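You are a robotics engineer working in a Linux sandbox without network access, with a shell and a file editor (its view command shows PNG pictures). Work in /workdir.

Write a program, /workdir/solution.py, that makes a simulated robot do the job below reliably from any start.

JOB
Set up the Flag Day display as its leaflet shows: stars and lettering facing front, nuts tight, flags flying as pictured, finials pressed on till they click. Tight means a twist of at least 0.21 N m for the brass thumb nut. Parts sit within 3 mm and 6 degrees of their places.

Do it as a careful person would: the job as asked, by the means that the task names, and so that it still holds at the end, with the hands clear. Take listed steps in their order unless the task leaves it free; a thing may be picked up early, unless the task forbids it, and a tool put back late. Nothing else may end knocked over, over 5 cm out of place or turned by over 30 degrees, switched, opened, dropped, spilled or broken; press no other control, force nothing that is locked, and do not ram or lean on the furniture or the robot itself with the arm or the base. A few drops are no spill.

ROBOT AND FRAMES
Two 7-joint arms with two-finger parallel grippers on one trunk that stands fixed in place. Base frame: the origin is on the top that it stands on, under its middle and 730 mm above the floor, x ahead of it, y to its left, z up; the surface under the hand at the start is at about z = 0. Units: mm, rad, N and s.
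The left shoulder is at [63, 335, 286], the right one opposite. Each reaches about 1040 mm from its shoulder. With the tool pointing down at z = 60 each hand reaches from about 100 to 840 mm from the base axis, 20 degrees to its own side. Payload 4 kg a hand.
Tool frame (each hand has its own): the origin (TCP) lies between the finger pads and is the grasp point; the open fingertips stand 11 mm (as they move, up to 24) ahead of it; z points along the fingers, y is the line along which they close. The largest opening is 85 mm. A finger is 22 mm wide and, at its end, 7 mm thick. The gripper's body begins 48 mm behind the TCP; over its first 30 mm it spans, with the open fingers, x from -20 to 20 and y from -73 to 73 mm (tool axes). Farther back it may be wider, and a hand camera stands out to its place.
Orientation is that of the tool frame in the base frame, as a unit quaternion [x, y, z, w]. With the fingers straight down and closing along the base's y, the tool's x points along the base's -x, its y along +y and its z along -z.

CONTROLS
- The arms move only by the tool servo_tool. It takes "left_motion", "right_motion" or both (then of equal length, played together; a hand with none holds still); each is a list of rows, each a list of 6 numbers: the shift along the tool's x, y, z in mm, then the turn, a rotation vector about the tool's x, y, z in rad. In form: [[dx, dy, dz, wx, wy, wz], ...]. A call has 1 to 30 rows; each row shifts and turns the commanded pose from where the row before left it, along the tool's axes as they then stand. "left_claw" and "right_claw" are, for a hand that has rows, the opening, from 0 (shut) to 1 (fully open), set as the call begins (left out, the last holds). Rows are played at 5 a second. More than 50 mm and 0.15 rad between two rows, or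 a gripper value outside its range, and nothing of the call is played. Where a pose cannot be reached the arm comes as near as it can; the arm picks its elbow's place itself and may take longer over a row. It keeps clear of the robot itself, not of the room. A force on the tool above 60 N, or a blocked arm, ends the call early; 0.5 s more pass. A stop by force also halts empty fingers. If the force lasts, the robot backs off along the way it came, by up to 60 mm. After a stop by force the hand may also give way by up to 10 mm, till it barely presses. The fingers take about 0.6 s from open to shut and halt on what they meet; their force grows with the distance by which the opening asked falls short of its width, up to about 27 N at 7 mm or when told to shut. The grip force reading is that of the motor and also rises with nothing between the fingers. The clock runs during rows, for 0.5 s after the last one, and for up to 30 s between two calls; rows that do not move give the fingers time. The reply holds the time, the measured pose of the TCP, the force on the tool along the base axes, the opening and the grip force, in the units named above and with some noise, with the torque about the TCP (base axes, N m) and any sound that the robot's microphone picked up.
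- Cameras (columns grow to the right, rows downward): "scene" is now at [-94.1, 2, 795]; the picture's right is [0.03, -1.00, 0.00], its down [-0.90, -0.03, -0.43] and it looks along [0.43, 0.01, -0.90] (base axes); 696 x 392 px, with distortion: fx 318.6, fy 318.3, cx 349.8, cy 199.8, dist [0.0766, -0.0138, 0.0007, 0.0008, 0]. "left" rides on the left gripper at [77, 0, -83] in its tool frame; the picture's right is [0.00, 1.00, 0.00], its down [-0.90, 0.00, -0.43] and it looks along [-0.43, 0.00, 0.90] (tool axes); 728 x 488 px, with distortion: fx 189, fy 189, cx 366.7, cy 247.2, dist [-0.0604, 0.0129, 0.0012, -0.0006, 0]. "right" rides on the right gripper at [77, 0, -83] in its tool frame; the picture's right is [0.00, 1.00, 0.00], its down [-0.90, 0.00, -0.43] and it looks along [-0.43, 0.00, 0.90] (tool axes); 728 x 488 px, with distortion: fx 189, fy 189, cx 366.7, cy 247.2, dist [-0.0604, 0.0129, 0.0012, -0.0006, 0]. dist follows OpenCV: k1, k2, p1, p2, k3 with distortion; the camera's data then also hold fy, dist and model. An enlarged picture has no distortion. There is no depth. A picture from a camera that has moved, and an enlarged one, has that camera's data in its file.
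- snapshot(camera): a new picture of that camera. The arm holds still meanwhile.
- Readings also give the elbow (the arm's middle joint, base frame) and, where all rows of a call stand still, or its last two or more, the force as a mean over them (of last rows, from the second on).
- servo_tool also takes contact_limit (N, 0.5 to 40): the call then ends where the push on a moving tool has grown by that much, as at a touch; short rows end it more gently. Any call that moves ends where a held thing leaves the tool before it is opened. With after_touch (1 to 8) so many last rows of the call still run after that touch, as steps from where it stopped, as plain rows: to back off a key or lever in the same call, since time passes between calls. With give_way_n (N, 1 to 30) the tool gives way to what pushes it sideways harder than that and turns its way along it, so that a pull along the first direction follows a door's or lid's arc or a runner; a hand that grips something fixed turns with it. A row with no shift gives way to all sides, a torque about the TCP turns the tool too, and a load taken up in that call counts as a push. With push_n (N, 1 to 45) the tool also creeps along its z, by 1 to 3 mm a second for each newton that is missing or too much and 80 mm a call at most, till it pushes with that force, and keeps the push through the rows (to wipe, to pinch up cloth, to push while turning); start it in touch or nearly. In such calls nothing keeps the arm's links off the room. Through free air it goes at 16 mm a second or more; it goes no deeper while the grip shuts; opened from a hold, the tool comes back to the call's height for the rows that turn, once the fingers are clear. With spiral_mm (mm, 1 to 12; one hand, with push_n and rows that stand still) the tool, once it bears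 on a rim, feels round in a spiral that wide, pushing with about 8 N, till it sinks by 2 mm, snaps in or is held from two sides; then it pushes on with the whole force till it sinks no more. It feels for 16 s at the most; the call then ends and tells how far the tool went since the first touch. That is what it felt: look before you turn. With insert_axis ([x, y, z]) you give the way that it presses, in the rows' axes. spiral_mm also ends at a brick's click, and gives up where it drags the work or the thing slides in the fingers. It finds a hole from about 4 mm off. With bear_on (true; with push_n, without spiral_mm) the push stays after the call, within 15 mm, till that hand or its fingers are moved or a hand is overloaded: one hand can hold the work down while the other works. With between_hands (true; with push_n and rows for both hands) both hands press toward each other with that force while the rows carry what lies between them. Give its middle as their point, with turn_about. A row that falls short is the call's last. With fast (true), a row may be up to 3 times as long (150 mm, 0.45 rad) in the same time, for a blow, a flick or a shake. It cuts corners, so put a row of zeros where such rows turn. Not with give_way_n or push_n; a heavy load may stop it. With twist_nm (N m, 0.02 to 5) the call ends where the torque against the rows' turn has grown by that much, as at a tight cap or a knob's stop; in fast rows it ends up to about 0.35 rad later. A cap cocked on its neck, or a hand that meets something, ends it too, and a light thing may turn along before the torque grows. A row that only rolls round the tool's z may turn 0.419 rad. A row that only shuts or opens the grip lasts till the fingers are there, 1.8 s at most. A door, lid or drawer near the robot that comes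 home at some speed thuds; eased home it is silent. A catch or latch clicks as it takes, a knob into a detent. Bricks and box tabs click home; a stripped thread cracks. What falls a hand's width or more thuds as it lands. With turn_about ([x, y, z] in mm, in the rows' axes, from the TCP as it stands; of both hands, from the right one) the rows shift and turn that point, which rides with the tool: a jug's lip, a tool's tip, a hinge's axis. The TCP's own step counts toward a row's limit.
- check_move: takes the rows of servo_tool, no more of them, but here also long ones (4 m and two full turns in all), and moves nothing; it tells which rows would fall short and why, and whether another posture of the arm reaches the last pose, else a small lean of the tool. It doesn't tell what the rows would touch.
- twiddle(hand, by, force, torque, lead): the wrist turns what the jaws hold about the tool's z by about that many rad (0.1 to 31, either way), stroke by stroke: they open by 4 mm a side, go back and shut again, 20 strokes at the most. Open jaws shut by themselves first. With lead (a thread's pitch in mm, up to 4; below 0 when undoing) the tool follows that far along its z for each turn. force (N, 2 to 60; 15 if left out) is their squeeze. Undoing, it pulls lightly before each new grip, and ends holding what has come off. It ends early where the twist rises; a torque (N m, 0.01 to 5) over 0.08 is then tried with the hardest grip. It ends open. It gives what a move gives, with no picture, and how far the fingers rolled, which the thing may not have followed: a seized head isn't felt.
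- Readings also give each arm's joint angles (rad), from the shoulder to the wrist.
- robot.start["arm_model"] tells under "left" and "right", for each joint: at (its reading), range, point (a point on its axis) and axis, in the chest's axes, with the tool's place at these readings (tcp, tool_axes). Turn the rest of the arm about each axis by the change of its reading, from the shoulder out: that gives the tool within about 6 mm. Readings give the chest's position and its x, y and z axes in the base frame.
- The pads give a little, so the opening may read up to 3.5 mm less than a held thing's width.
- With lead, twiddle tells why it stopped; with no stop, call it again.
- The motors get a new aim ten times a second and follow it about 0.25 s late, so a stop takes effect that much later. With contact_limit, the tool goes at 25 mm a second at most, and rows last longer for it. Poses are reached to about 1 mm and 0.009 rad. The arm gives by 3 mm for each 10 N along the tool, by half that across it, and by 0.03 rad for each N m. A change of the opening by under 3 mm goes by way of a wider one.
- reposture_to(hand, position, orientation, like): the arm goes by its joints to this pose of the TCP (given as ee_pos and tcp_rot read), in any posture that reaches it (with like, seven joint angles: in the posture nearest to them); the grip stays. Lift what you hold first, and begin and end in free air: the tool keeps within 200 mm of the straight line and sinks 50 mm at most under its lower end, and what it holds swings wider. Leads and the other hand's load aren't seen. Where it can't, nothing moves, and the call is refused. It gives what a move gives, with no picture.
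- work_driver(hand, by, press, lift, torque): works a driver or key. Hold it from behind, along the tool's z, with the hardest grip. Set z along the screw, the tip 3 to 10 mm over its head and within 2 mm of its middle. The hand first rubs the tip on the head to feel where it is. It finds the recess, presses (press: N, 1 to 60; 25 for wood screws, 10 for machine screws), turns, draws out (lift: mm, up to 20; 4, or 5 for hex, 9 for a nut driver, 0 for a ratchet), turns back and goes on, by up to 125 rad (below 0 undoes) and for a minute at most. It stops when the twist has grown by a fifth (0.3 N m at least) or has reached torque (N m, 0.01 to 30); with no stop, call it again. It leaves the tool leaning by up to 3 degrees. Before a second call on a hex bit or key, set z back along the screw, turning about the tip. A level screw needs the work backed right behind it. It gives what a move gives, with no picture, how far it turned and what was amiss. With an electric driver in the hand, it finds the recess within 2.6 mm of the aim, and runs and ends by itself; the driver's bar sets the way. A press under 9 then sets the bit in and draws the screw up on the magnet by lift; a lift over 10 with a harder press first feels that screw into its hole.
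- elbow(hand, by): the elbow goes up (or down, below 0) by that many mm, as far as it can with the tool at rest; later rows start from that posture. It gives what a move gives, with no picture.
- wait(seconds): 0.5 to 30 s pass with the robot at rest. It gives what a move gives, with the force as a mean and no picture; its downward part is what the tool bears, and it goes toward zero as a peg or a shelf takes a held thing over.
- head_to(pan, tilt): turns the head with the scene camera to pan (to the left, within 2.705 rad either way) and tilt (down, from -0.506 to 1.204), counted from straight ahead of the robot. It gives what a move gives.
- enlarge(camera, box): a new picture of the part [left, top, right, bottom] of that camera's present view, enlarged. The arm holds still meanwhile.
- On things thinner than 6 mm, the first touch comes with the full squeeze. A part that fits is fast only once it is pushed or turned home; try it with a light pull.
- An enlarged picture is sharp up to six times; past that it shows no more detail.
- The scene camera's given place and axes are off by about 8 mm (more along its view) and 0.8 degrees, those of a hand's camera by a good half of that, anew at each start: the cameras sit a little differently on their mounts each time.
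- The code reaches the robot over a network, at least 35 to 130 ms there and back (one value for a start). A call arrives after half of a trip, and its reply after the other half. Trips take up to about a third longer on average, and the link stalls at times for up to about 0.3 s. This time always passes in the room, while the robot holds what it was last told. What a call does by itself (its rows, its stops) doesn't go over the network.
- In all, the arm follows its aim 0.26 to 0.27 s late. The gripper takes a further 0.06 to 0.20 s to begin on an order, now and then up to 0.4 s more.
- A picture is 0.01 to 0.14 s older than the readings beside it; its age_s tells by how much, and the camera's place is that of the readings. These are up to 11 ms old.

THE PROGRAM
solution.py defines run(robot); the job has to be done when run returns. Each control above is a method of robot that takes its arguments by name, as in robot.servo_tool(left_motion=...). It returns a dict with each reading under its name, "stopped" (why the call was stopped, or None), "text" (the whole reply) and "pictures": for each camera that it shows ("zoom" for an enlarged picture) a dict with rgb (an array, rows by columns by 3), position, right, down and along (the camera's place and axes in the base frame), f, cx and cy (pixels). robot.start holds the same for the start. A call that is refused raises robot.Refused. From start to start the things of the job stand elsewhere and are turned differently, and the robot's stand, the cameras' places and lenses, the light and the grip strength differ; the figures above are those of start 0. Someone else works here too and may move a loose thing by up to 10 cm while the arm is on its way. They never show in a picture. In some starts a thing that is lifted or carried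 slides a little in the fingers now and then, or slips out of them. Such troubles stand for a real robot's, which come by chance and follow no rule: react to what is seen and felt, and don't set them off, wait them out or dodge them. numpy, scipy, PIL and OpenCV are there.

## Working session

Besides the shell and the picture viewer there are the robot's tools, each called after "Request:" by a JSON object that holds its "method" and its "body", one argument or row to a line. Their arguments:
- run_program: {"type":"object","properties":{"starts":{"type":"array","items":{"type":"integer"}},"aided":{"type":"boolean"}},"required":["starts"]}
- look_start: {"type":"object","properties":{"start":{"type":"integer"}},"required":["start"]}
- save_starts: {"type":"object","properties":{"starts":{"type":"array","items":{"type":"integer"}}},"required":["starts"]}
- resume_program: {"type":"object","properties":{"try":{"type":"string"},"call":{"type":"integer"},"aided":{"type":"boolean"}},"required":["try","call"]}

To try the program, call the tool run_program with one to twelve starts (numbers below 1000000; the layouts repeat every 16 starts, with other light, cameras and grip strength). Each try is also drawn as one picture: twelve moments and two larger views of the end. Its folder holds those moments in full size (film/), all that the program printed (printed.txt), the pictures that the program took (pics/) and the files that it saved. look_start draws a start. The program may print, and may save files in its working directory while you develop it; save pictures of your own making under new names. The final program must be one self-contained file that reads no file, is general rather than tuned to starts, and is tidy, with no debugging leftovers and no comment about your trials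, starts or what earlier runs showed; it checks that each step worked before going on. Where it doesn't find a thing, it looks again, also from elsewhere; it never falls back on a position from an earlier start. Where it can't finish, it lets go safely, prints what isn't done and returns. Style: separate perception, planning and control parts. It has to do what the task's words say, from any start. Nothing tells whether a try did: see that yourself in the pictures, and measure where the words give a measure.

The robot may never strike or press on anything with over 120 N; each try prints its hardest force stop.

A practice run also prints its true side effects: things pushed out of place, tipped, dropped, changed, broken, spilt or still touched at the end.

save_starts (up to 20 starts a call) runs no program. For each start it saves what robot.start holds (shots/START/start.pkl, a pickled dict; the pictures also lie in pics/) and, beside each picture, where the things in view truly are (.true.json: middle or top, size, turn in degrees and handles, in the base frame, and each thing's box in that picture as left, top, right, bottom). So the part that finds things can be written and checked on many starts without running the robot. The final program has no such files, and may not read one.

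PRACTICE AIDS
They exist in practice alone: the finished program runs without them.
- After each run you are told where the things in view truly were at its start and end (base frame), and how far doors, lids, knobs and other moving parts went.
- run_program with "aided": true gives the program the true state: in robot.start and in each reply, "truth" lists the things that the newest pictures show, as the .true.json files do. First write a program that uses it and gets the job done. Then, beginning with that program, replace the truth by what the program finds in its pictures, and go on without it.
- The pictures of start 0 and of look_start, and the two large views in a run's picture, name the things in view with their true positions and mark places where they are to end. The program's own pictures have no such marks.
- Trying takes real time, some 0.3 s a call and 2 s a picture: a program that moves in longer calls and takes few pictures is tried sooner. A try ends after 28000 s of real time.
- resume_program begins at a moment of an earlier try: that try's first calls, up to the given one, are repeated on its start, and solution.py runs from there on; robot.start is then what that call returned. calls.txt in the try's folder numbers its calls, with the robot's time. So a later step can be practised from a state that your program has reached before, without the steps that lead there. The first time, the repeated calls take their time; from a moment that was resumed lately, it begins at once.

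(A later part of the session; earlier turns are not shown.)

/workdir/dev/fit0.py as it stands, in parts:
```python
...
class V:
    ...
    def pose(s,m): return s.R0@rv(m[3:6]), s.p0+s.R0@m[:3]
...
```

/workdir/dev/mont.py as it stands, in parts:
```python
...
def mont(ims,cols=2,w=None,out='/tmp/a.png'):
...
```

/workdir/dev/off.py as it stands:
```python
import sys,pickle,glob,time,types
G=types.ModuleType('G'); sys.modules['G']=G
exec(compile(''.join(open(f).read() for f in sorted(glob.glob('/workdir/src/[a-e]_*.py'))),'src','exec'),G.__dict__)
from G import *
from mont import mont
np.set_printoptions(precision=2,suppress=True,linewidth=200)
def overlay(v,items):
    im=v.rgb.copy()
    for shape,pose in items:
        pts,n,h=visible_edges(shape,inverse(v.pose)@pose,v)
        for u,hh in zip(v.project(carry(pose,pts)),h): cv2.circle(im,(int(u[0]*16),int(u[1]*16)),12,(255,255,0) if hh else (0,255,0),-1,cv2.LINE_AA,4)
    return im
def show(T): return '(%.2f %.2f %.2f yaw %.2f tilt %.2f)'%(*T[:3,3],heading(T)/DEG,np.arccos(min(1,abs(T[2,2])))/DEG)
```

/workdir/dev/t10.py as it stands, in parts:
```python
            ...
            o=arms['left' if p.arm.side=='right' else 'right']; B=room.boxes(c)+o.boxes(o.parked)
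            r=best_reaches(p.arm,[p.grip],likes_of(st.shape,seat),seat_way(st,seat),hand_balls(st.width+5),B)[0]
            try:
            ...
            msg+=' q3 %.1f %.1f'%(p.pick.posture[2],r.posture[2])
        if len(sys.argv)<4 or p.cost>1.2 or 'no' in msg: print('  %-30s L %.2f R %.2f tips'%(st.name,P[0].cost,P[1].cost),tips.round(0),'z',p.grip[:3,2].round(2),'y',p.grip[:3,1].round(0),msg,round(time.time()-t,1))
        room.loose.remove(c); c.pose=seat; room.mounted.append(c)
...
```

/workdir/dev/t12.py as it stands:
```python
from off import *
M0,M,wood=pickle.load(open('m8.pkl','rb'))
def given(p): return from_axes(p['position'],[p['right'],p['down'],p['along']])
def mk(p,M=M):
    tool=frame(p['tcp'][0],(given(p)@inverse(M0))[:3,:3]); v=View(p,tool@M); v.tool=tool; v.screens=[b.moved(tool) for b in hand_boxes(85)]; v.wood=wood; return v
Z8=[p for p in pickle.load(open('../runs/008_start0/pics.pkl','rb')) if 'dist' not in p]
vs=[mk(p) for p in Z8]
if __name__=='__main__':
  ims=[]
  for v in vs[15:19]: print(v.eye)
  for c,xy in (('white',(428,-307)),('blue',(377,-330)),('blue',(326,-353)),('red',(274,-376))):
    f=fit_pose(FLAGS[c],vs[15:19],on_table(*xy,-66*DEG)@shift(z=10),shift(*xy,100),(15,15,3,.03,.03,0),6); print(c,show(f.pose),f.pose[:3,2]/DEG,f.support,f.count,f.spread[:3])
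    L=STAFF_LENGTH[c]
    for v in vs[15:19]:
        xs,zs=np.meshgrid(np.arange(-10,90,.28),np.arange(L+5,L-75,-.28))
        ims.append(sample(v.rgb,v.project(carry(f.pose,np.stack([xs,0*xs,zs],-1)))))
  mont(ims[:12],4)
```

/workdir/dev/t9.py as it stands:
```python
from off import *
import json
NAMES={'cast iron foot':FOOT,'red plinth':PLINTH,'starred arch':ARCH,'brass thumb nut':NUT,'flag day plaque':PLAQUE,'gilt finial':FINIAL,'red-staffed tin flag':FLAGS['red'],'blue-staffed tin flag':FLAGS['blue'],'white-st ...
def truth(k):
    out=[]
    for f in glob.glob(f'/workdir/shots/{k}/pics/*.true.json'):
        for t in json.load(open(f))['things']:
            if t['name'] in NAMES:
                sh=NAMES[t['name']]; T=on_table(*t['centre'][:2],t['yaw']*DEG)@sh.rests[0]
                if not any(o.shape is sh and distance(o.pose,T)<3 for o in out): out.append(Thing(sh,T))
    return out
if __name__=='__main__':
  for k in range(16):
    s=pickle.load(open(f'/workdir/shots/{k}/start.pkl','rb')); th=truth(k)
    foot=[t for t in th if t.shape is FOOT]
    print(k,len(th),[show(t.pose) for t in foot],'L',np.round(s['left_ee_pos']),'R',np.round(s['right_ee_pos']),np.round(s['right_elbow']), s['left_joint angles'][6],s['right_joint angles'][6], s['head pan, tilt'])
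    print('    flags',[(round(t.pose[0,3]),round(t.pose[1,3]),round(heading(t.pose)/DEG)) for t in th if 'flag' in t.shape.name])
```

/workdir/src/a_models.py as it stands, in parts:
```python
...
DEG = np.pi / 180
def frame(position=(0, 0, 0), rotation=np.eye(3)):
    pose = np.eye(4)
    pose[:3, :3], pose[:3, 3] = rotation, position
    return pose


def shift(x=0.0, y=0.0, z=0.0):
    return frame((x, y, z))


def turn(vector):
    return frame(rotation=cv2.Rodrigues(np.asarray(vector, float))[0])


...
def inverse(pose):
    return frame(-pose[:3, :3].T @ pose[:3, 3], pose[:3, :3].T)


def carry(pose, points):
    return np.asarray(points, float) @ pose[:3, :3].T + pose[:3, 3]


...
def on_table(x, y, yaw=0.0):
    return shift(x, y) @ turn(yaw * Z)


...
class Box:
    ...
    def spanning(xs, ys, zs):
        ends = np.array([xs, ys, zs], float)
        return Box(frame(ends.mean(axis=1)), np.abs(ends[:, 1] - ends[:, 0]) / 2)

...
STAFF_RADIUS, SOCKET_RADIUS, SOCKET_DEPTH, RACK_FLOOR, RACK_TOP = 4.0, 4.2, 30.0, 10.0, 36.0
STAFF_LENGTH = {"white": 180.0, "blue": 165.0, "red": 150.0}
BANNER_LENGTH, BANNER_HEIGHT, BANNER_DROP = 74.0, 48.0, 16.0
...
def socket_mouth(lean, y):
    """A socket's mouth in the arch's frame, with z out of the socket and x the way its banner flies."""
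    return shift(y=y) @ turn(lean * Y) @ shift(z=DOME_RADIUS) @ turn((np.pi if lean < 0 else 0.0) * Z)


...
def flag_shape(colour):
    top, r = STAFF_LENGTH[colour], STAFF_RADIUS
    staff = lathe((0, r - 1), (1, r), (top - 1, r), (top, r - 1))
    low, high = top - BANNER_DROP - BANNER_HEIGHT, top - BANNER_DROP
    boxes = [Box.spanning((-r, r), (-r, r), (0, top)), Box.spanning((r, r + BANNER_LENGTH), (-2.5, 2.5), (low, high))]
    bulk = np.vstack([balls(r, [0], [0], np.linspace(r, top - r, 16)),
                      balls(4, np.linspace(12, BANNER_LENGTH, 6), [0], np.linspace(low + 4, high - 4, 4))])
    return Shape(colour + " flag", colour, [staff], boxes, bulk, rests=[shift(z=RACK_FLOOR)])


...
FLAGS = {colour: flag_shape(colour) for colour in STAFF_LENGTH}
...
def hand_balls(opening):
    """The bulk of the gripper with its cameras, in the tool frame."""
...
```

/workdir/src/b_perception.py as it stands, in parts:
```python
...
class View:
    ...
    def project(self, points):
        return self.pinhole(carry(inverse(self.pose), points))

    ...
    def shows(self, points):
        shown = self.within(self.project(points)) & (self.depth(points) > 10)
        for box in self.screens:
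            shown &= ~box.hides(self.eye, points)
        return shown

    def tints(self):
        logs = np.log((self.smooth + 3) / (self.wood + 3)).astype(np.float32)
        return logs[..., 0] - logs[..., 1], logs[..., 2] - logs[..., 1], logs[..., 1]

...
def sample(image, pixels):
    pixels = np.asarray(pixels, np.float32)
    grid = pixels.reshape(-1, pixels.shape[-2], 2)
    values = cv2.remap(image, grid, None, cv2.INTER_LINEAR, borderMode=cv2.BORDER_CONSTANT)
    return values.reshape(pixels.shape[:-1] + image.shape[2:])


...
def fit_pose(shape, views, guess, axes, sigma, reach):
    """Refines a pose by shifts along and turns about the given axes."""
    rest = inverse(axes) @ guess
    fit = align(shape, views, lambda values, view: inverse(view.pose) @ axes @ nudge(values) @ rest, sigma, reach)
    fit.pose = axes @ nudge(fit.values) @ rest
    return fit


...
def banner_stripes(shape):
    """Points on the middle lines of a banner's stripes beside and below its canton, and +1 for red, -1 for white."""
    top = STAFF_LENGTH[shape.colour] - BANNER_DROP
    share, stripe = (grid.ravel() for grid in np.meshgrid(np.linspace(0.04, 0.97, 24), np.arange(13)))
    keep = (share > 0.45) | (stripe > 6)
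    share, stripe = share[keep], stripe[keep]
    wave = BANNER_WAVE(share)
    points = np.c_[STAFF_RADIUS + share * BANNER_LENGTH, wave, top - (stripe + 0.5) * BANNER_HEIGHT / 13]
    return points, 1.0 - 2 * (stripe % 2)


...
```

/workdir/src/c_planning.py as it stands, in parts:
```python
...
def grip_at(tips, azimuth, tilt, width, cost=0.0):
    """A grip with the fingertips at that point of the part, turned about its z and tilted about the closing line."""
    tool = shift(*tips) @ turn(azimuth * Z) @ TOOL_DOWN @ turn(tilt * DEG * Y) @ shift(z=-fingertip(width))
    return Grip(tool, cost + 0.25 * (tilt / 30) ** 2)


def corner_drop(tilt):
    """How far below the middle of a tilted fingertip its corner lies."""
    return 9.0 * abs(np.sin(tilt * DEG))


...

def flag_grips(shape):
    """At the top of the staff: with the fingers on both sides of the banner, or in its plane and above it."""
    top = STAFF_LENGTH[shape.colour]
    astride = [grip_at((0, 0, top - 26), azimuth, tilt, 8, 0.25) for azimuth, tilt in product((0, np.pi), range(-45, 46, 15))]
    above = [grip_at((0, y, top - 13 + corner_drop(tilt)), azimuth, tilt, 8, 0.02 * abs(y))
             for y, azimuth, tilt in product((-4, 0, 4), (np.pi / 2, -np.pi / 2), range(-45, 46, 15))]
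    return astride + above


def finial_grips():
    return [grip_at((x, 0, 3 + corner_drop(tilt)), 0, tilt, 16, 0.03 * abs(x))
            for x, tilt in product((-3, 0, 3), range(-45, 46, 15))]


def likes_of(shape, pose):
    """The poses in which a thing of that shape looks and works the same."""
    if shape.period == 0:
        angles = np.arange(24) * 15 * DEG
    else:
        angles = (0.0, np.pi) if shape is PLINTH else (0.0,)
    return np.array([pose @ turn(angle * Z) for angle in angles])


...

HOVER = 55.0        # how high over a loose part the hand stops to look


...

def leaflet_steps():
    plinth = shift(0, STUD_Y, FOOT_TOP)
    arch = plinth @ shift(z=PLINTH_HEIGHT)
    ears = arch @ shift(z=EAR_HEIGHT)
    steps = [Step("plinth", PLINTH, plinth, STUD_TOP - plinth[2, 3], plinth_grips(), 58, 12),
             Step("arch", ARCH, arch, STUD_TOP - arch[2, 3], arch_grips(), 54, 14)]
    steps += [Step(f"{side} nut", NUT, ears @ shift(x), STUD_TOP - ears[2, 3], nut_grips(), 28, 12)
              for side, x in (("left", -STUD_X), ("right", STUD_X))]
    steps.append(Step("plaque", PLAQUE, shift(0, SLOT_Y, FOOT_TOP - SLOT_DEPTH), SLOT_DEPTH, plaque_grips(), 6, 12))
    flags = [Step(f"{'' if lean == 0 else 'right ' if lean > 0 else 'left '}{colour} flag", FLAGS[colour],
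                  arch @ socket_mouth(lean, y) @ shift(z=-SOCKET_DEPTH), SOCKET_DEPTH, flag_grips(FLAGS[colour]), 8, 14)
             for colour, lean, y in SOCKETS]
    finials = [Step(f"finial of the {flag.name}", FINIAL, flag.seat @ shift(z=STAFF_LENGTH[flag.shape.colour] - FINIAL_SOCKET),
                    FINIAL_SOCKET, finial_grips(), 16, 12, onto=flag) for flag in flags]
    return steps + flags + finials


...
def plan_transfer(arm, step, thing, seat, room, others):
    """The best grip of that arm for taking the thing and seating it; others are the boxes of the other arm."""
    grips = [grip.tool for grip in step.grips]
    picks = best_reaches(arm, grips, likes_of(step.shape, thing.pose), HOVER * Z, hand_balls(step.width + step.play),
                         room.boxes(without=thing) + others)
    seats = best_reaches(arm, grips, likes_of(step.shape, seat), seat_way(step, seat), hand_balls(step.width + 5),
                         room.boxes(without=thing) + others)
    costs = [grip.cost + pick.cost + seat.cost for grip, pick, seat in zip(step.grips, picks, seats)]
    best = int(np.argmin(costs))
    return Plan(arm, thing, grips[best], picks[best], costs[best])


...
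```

View /tmp/a.png

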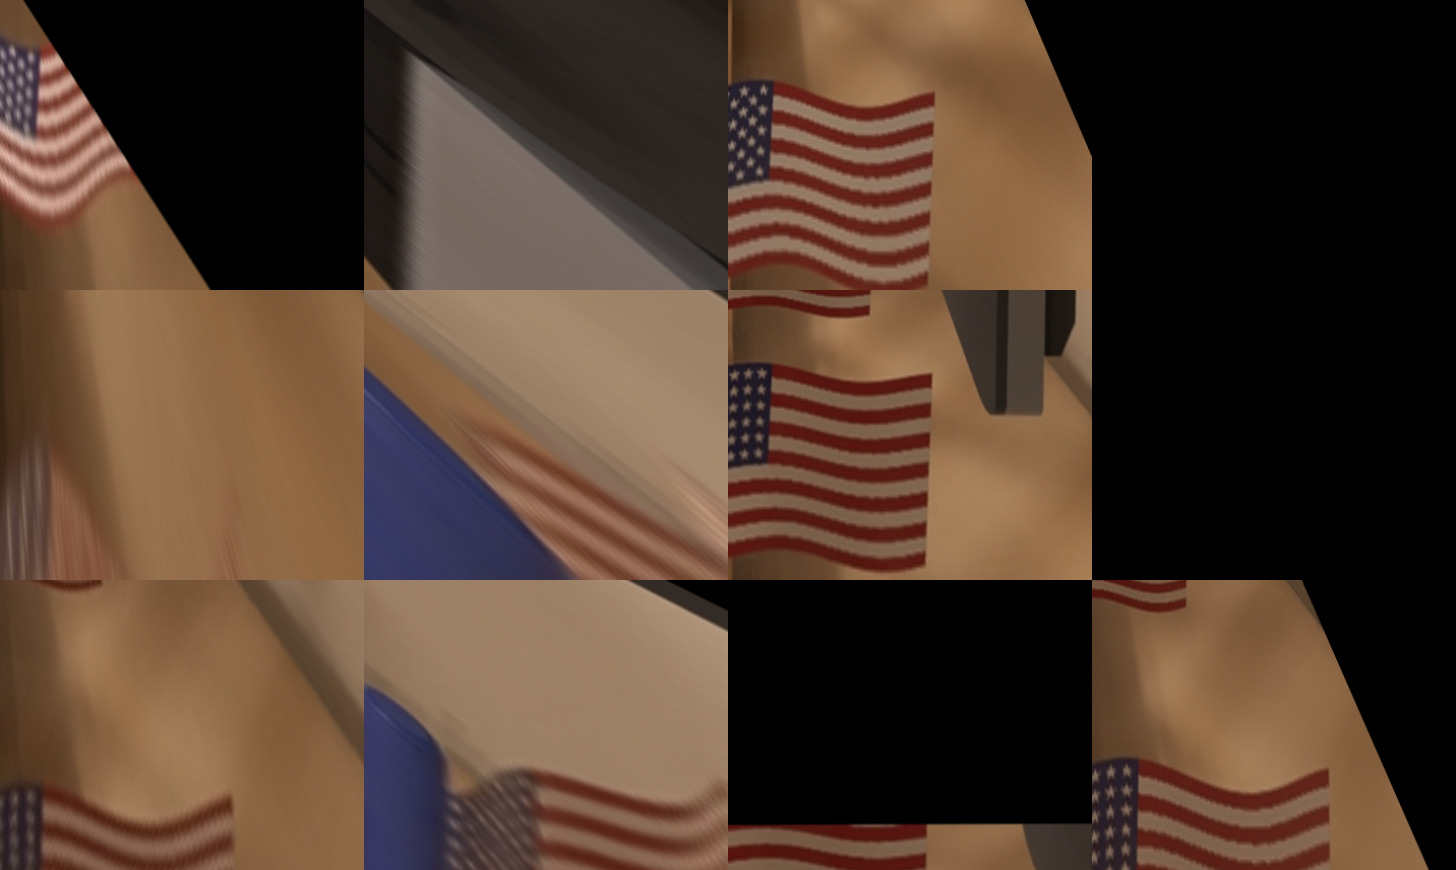

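```bash
cd /workdir/dev; sed -i "s/T=on_table(\*t\['centre'\]\[:2\],t\['yaw'\]\*DEG)@sh.rests\[0\]/T=on_table(*t['centre'][:2],t['yaw']*DEG)@sh.rests[0]@shift(-37*('flag' in sh.name))/" t9.py
cat > t13.py <<'E'
from t12 import *
from scipy.optimize import minimize
ims=[]
for c,xy in (('white',(428,-307)),('blue',(377,-330)),('blue',(326,-353)),('red',(274,-376))):
    g=on_table(*xy,-66*DEG)@shift(-37,0,10)
    f=fit_pose(FLAGS[c],vs[15:19],g,frame(carry(g,(0,0,90))),(15,15,3,.03,.03,0),6); print(c,show(f.pose),f.pose[:3,2]/DEG,f.support,f.count,f.spread[:3])
    L=STAFF_LENGTH[c]
    for k,v in enumerate(vs[15:19]):
        xs,zs=np.meshgrid(np.arange(-10,90,.28),np.arange(L+5,L-75,-.28))
        ims.append(sample(v.rgb,v.project(carry(f.pose,np.stack([xs,0*xs,zs],-1)))))
        e=carry(inverse(f.pose),v.eye)
        if abs(e[1])<40 or not v.shows(carry(f.pose,[(40,0,L-40)]))[0]: continue
        red=v.tints()[0]; out=[]
        for x in np.arange(6,78,5.):
            st=np.arange(0 if x>37 else 7,13); best=[]
            ys=np.arange(-2.5,2.5,.1)*abs(e[1]/(e[2]-L+40))+ (out[-1] if out else 0)
            for y in ys:
                P=np.c_[np.full(len(st),x),np.full(len(st),y),L-16-(st+.5)*48/13]
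                r=sample(red,v.project(carry(f.pose,P))); best.append(r[st%2==0].mean()-r[st%2==1].mean())
            out.append(ys[np.argmax(best)])
        print('  ',k,e.round(0),np.round(out,1))
mont([ims[i] for i in (0,1,2,5,6,8,9,11,12,13,15)],4)
E
python3 t13.py
```

```text
white (412.22 -270.40 10.33 yaw -65.99 tilt 1.95) [ 0.45 -1.9  57.26] 0.7700534759358288 144 [0.09 0.05 0.25]
   0 [  7. -41. 340.] [0.5 1.  1.3 0.9 0.3 0.8 0.8 1.1 1.5 2.  1.5 1.5 1.6 1.1 0.6]
   2 [ 15.  83. 329.] [ 0.1  0.6  0.8  0.4 -0.3 -1.  -1.5 -1.6 -1.  -0.3  0.5  0.7  0.7  0.  -0.6]
blue (360.53 -293.19 10.06 yaw -66.00 tilt 2.23) [ 0.82 -2.07 57.25] 0.7371134020618557 143 [0.1  0.07 0.31]
   2 [ 14. 137. 330.] [-0.3  0.2  0.3 -0.2 -0.8 -1.7 -2.1 -2.3 -1.7 -1.  -0.3 -0.1 -0.3 -0.9 -1.5]
blue (309.45 -317.64 10.21 yaw -66.00 tilt 1.62) [ 0.72 -1.45 57.27] 0.5877862595419847 154 [0.1  0.08 0.3 ]
   0 [  8.  70. 340.] [ 0.8  1.6  1.5  1.1  0.5 -0.3 -0.6 -0.6  0.1  0.9  1.5  1.7  1.4  0.6 -0.1]
   1 [-193.   76.  334.] [-0.1  0.8  1.3  0.9  0.2 -0.5 -0.8 -0.9 -0.3  0.5  1.2  1.5  1.6  2.4  1.5]
   3 [  4.  66. 310.] [ 0.1  0.6  0.6  0.2 -0.4 -1.2 -1.6 -1.6 -1.  -0.4  0.4  0.7  0.5 -0.1 -0.7]
red (257.90 -339.78 9.64 yaw -66.00 tilt 2.08) [ 0.95 -1.85 57.26] 0.5753968253968254 145 [0.11 0.1  0.36]
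   0 [  6. 125. 341.] [ 0.7  1.2  1.3  0.8  0.2 -0.4 -0.9 -1.1 -0.4  0.3  0.9  1.1  1.   0.4 -0.3]
   1 [-195.  132.  333.] [ 0.3  0.8  0.9  0.5 -0.1 -0.9 -1.3 -1.7 -1.2 -0.5  0.2  0.6  0.6  0.2  0. ]
   3 [  2. 122. 311.] [-0.5 -0.1  0.1 -0.3 -0.9 -1.7 -2.1 -2.5 -2.  -1.2 -0.5 -0.2 -0.4 -0.9 -1.5]
```

View /tmp/a.png

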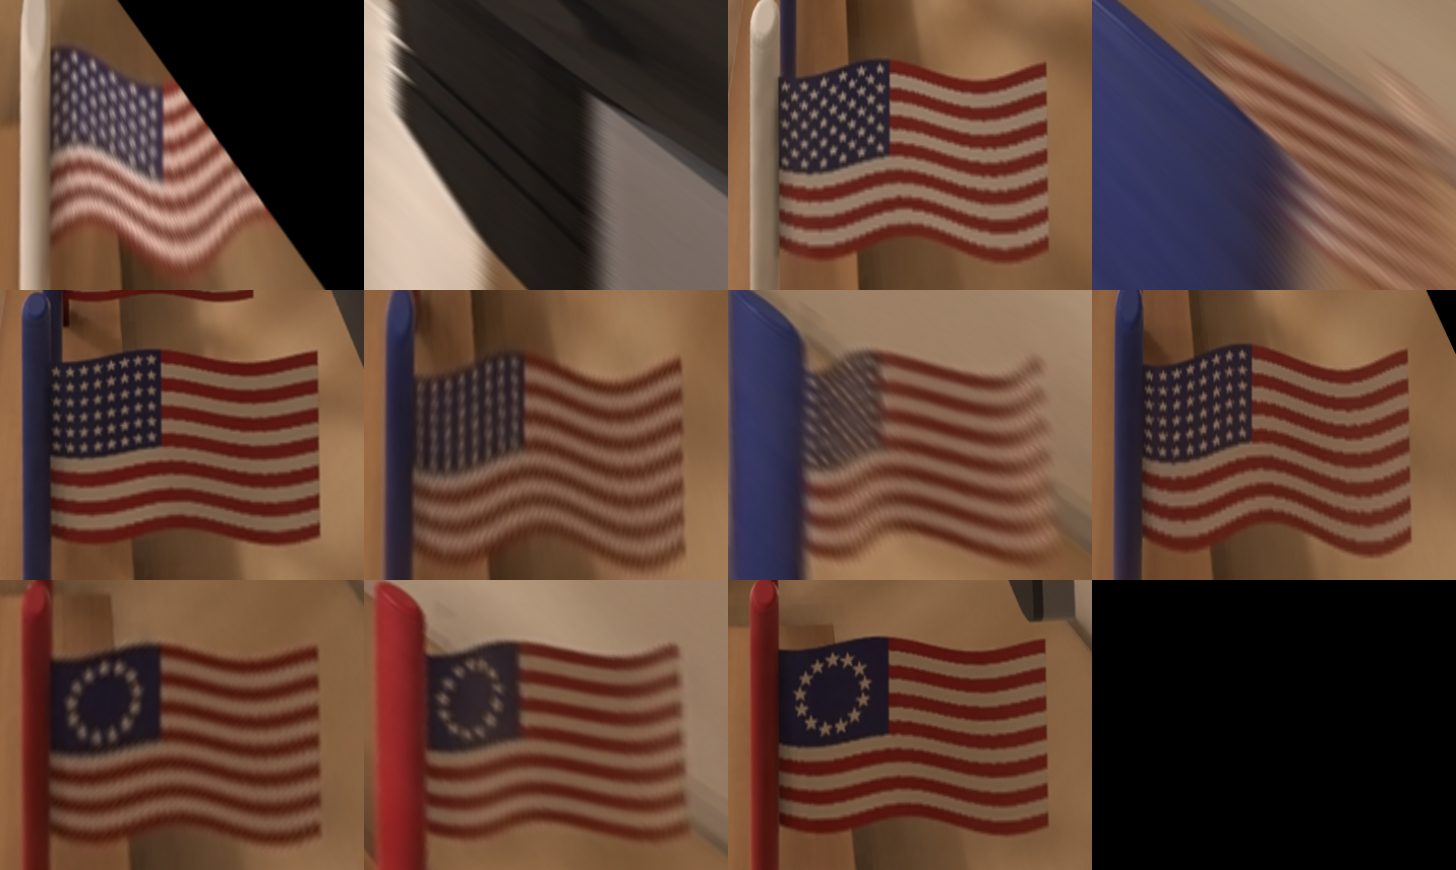

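```bash
cd /workdir; python3 - <<'E'
p='src/a_models.py'; s=open(p).read()
s=s.replace("Box.spanning((r, r + BANNER_LENGTH), (-2.5, 2.5), (low, high))","Box.spanning((r, r + BANNER_LENGTH), (-1, 1), (low, high))")
open(p,'w').write(s)
p='src/b_perception.py'; s=open(p).read()
s=s.replace("wave = BANNER_WAVE(share)","wave = 1.1 * np.sin(3 * np.pi * share + 0.35)")
open(p,'w').write(s)
p='src/c_planning.py'; s=open(p).read()
a=s.index('def flag_grips'); b=s.index('def likes_of')
s=s[:a]+'''def flag_grips(shape):
    """At the top of the staff: with the fingers on both sides of the banner, or in its plane and above it."""
    top = STAFF_LENGTH[shape.colour]
    astride = [grip_at((0, 0, top - 24), azimuth, tilt, 8) for azimuth, tilt in product((0, np.pi), range(-44, 45, 11))]
    above = [grip_at((0, y, top - 13 + corner_drop(tilt)), azimuth, tilt, 8, 0.15 + 0.02 * abs(y))
             for y, azimuth, tilt in product((-4, 0, 4), (np.pi / 2, -np.pi / 2), range(-45, 46, 15))]
    return astride + above


def finial_grips():
    return [grip_at((x, 0, z + corner_drop(tilt)), 0, tilt, 16, 0.03 * abs(x) + 0.03 * (z - 3))
            for x, z, tilt in product((-3, 0, 3), (3, 9), range(-45, 46, 15))]


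'''+s[b:]
s=s.replace('''                  arch @ socket_mouth(lean, y) @ shift(z=-SOCKET_DEPTH), SOCKET_DEPTH, flag_grips(FLAGS[colour]), 8, 14)
''','''                  arch @ socket_mouth(lean, y) @ shift(z=-SOCKET_DEPTH) @ turn(banner_set(colour, lean) * Z),
                  SOCKET_DEPTH, flag_grips(FLAGS[colour]), 8, 14)
''')
s=s.replace('''def leaflet_steps():''','''def banner_set(colour, lean):
    """The inner banners are set a little towards the back, so that a finger fits between each and the next staff."""
    return 0.0 if colour == "red" else 3 * DEG * (-1 if lean < 0 else 1)


def leaflet_steps():''')
s=s.replace("hand_balls(step.width + 5)","hand_balls(step.width + RELEASE_PLAY)")
s=s.replace("HOVER = 55.0        # how high over a loose part the hand stops to look","HOVER = 55.0            # how high over a loose part the hand stops to look\nRELEASE_PLAY = 3.0      # how much wider than the part the fingers open to let go of it")
open(p,'w').write(s)
E
cd dev; sed -i 's/hand_balls(st.width+5)/hand_balls(st.width+3)/; s/if .flag. in t.shape.name)-100)/if "flag" in t.shape.name)-135)/; s/p.cost>1.2/p.cost>.9/' t10.py; (python3 t10.py 0 1 2 3 4 5 6 7 > /tmp/o1 &  python3 t10.py 8 9 10 11 12 13 14 15 > /tmp/o2; wait); cat /tmp/o1 /tmp/o2 | cut -c1-170
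```

```text
start 0
  plaque                         L 1.73 R 1.86 tips [-36.   0.  30.] z [ 0.77  0.   -0.64] y [0. 1. 0.] up 0 down 140 n1 q3 0.0 0.0 0.7
  left blue flag                 L 0.45 R 0.12 tips [  0.   0. 141.] z [-0.  0. -1.] y [-0. -1.  0.] no clear route for the right arm q3 0.0 0.0 0.9
  right red flag                 L inf R inf tips [  0.   0. 126.] z [ 0.69  0.   -0.72] y [0. 1. 0.]  0.4
  left red flag                  L inf R 0.83 tips [  0.   0. 142.] z [ 0.   -0.5  -0.87] y [1. 0. 0.] no clear route for the right arm q3 0.0 0.6 0.8
  t 23
start 1
  plaque                         L 2.10 R inf tips [-36.   0.  30.] z [ 0.77  0.   -0.64] y [0. 1. 0.] up 0 down 100 n1 q3 0.0 0.0 0.7
  right red flag                 L inf R inf tips [  0.   0. 126.] z [ 0.69  0.   -0.72] y [0. 1. 0.]  0.3
  left red flag                  L inf R 1.01 tips [  0.  -4. 142.] z [ 0.   -0.5  -0.87] y [1. 0. 0.] no clear route for the right arm q3 0.0 0.0 0.8
  finial of the right red flag   L 2.54 R 1.19 tips [-3.  0. 14.] z [ 0.5   0.   -0.87] y [0. 1. 0.] up 60 down 30 n1 q3 0.0 0.0 3.2
  t 20
start 2
  plaque                         L inf R inf tips [-36.   0.  25.] z [ 0.77  0.   -0.64] y [0. 1. 0.]  0.6
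  left blue flag                 L 0.40 R 0.11 tips [  0.   0. 141.] z [-0.  0. -1.] y [-0. -1.  0.] no clear route for the right arm q3 0.0 0.0 1.2
  right red flag                 L inf R inf tips [  0.   0. 126.] z [ 0.69  0.   -0.72] y [0. 1. 0.]  0.3
  left red flag                  L inf R 1.10 tips [  0.   0. 139.] z [ 0.   -0.26 -0.97] y [1. 0. 0.] no clear route for the right arm q3 0.0 0.6 0.7
  finial of the right red flag   L inf R 1.11 tips [-3.  0. 14.] z [ 0.5   0.   -0.87] y [0. 1. 0.] up 100 down 100 n1 q3 0.0 0.0 3.0
  t 19
start 3
  plaque                         L inf R inf tips [-36.   0.  25.] z [ 0.77  0.   -0.64] y [0. 1. 0.]  0.6
  right red flag                 L inf R inf tips [  0.   0. 126.] z [ 0.69  0.   -0.72] y [0. 1. 0.]  0.2
  finial of the left red flag    L 1.69 R 1.39 tips [ 3.  0. 14.] z [-0.5   0.   -0.87] y [0. 1. 0.] up 140 down 30 n2 q3 -0.6 0.0 2.8
  t 19
start 4
  plaque                         L inf R inf tips [-36.   0.  25.] z [ 0.77  0.   -0.64] y [0. 1. 0.]  0.8
  right red flag                 L inf R inf tips [  0.   0. 126.] z [ 0.69  0.   -0.72] y [0. 1. 0.]  0.3
  left red flag                  L inf R inf tips [  0.   0. 126.] z [ 0.69  0.   -0.72] y [0. 1. 0.]  0.3
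  t 19
start 5
  plaque                         L 1.76 R 1.79 tips [-36.   0.  30.] z [ 0.77  0.   -0.64] y [0. 1. 0.] up 30 down 100 n1 q3 0.0 0.0 0.6
  right red flag                 L inf R inf tips [  0.   0. 126.] z [ 0.69  0.   -0.72] y [0. 1. 0.]  0.3
  left red flag                  L inf R 0.97 tips [  0.   0. 142.] z [ 0.   -0.5  -0.87] y [1. 0. 0.] no clear route for the right arm q3 0.0 0.6 0.6
  finial of the white flag       L 0.49 R 0.39 tips [-3.  0.  8.] z [ 0.5   0.   -0.87] y [0. 1. 0.] no clear route for the right arm q3 0.0 0.0 2.7
  finial of the right red flag   L 1.57 R 1.34 tips [-3.  0. 14.] z [ 0.5   0.   -0.87] y [0. 1. 0.] up 60 down 60 n1 q3 0.0 -0.6 3.9
  t 20
start 6
  plaque                         L inf R inf tips [-36.   0.  25.] z [ 0.77  0.   -0.64] y [0. 1. 0.]  0.5
  right red flag                 L inf R 1.35 tips [  0.  -4. 139.] z [ 0.   -0.26 -0.97] y [1. 0. 0.] up 0 down 190 n1 q3 0.0 0.0 0.4
  left red flag                  L inf R inf tips [  0.   0. 126.] z [ 0.69  0.   -0.72] y [0. 1. 0.]  0.2
  finial of the left red flag    L inf R 3.53 tips [-3.  0. 15.] z [ 0.71  0.   -0.71] y [0. 1. 0.] up 100 down 60 n1 q3 0.0 -0.6 3.1
  t 20
start 7
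  arch                           L 1.32 R 0.17 tips [ 0.  0. 22.] z [-0.21  0.   -0.98] y [-0. -1.  0.] no clear route for the right arm q3 0.0 0.0 0.5
  plaque                         L 1.80 R 1.94 tips [-36.   0.  30.] z [ 0.77 -0.   -0.64] y [-0. -1.  0.] up 60 down 100 n1 q3 0.0 0.0 0.9
  finial of the left red flag    L 0.46 R 0.62 tips [0. 0. 8.] z [ 0.5   0.   -0.87] y [0. 1. 0.] no clear route for the left arm q3 0.0 -0.6 3.8
  t 24
start 8
  plaque                         L 2.30 R 1.73 tips [-36.   0.  30.] z [ 0.77  0.   -0.64] y [0. 1. 0.] up 60 down 100 n1 q3 0.0 0.0 0.9
  right red flag                 L inf R inf tips [  0.   0. 126.] z [ 0.69  0.   -0.72] y [0. 1. 0.]  0.4
  left red flag                  L inf R 1.05 tips [  0.  -4. 142.] z [ 0.   -0.5  -0.87] y [1. 0. 0.] no clear route for the right arm q3 0.0 0.0 0.8
  finial of the right red flag   L 2.65 R 1.32 tips [-3.  0. 14.] z [ 0.5   0.   -0.87] y [0. 1. 0.] up 140 down 60 n1 q3 0.0 -0.6 4.5
  t 26
start 9
  plaque                         L 1.96 R 2.20 tips [-36.   0.  30.] z [ 0.77  0.   -0.64] y [0. 1. 0.] up 0 down 140 n1 q3 0.0 0.0 0.8
  right red flag                 L inf R inf tips [  0.   0. 126.] z [ 0.69  0.   -0.72] y [0. 1. 0.]  0.4
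  left red flag                  L inf R 1.18 tips [  0.   0. 142.] z [ 0.   -0.5  -0.87] y [1. 0. 0.] no clear route for the right arm q3 0.0 0.0 0.6
  t 24
start 10
  plaque                         L 2.58 R 2.26 tips [-36.   0.  30.] z [ 0.77  0.   -0.64] y [0. 1. 0.] up 60 down 100 n1 q3 0.0 0.0 0.8
  left blue flag                 L 0.39 R 0.10 tips [  0.   0. 141.] z [-0.  0. -1.] y [-0. -1.  0.] no clear route for the right arm q3 0.0 0.0 1.0
  right red flag                 L inf R inf tips [  0.   0. 126.] z [ 0.69  0.   -0.72] y [0. 1. 0.]  0.4
  left red flag                  L inf R 1.08 tips [  0.   0. 142.] z [ 0.   -0.5  -0.87] y [1. 0. 0.] no clear route for the right arm q3 0.0 0.0 0.6
  t 21
start 11
  arch                           L inf R inf tips [-25.   0.  22.] z [ 0.64  0.   -0.77] y [0. 1. 0.]  0.2
  plaque                         L inf R 2.55 tips [36.  0. 30.] z [-0.77  0.   -0.64] y [-0. -1.  0.] up 249 down 100 n1 q3 0.0 0.0 0.9
  right red flag                 L inf R inf tips [  0.   0. 126.] z [ 0.69  0.   -0.72] y [0. 1. 0.]  0.3
  t 17
start 12
  plaque                         L inf R 1.86 tips [-36.   0.  30.] z [ 0.77  0.   -0.64] y [0. 1. 0.] up 60 down 100 n1 q3 0.0 0.0 0.7
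  right red flag                 L inf R inf tips [  0.   0. 126.] z [ 0.69  0.   -0.72] y [0. 1. 0.]  0.3
  left red flag                  L 1.22 R 1.17 tips [  0.  -4. 142.] z [ 0.   -0.5  -0.87] y [1. 0. 0.] no clear route for the right arm q3 0.0 0.0 0.7
  finial of the right red flag   L 2.31 R 1.02 tips [ 3.  0. 14.] z [ 0.5   0.   -0.87] y [0. 1. 0.] up 250 down 59 n1 q3 0.0 0.6 3.5
  t 22
start 13
  plaque                         L 1.91 R 1.92 tips [-36.   0.  30.] z [ 0.77 -0.   -0.64] y [-0. -1.  0.] up 0 down 190 n1 q3 0.0 0.6 0.6
  finial of the left blue flag   L 0.33 R 0.44 tips [0. 0. 8.] z [ 0.5   0.   -0.87] y [0. 1. 0.] no clear route for the left arm q3 0.0 0.0 4.2
  t 22
start 14
  plaque                         L inf R 1.69 tips [-36.   0.  30.] z [ 0.77  0.   -0.64] y [0. 1. 0.] up 60 down 100 n1 q3 0.0 0.0 0.8
  left red flag                  L inf R 1.43 tips [  0.   0. 139.] z [ 0.   -0.26 -0.97] y [1. 0. 0.] no clear route for the right arm q3 0.0 0.6 0.7
  t 22
start 15
  plaque                         L inf R inf tips [-36.   0.  25.] z [ 0.77  0.   -0.64] y [0. 1. 0.]  0.6
  left blue flag                 L 0.21 R 0.08 tips [  0.   0. 141.] z [-0.  0. -1.] y [-0. -1.  0.] no clear route for the right arm q3 0.0 0.0 0.9
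  right red flag                 L inf R inf tips [  0.   0. 126.] z [ 0.69  0.   -0.72] y [0. 1. 0.]  0.4
  left red flag                  L inf R inf tips [  0.   0. 126.] z [ 0.69  0.   -0.72] y [0. 1. 0.]  0.3
  t 17
```

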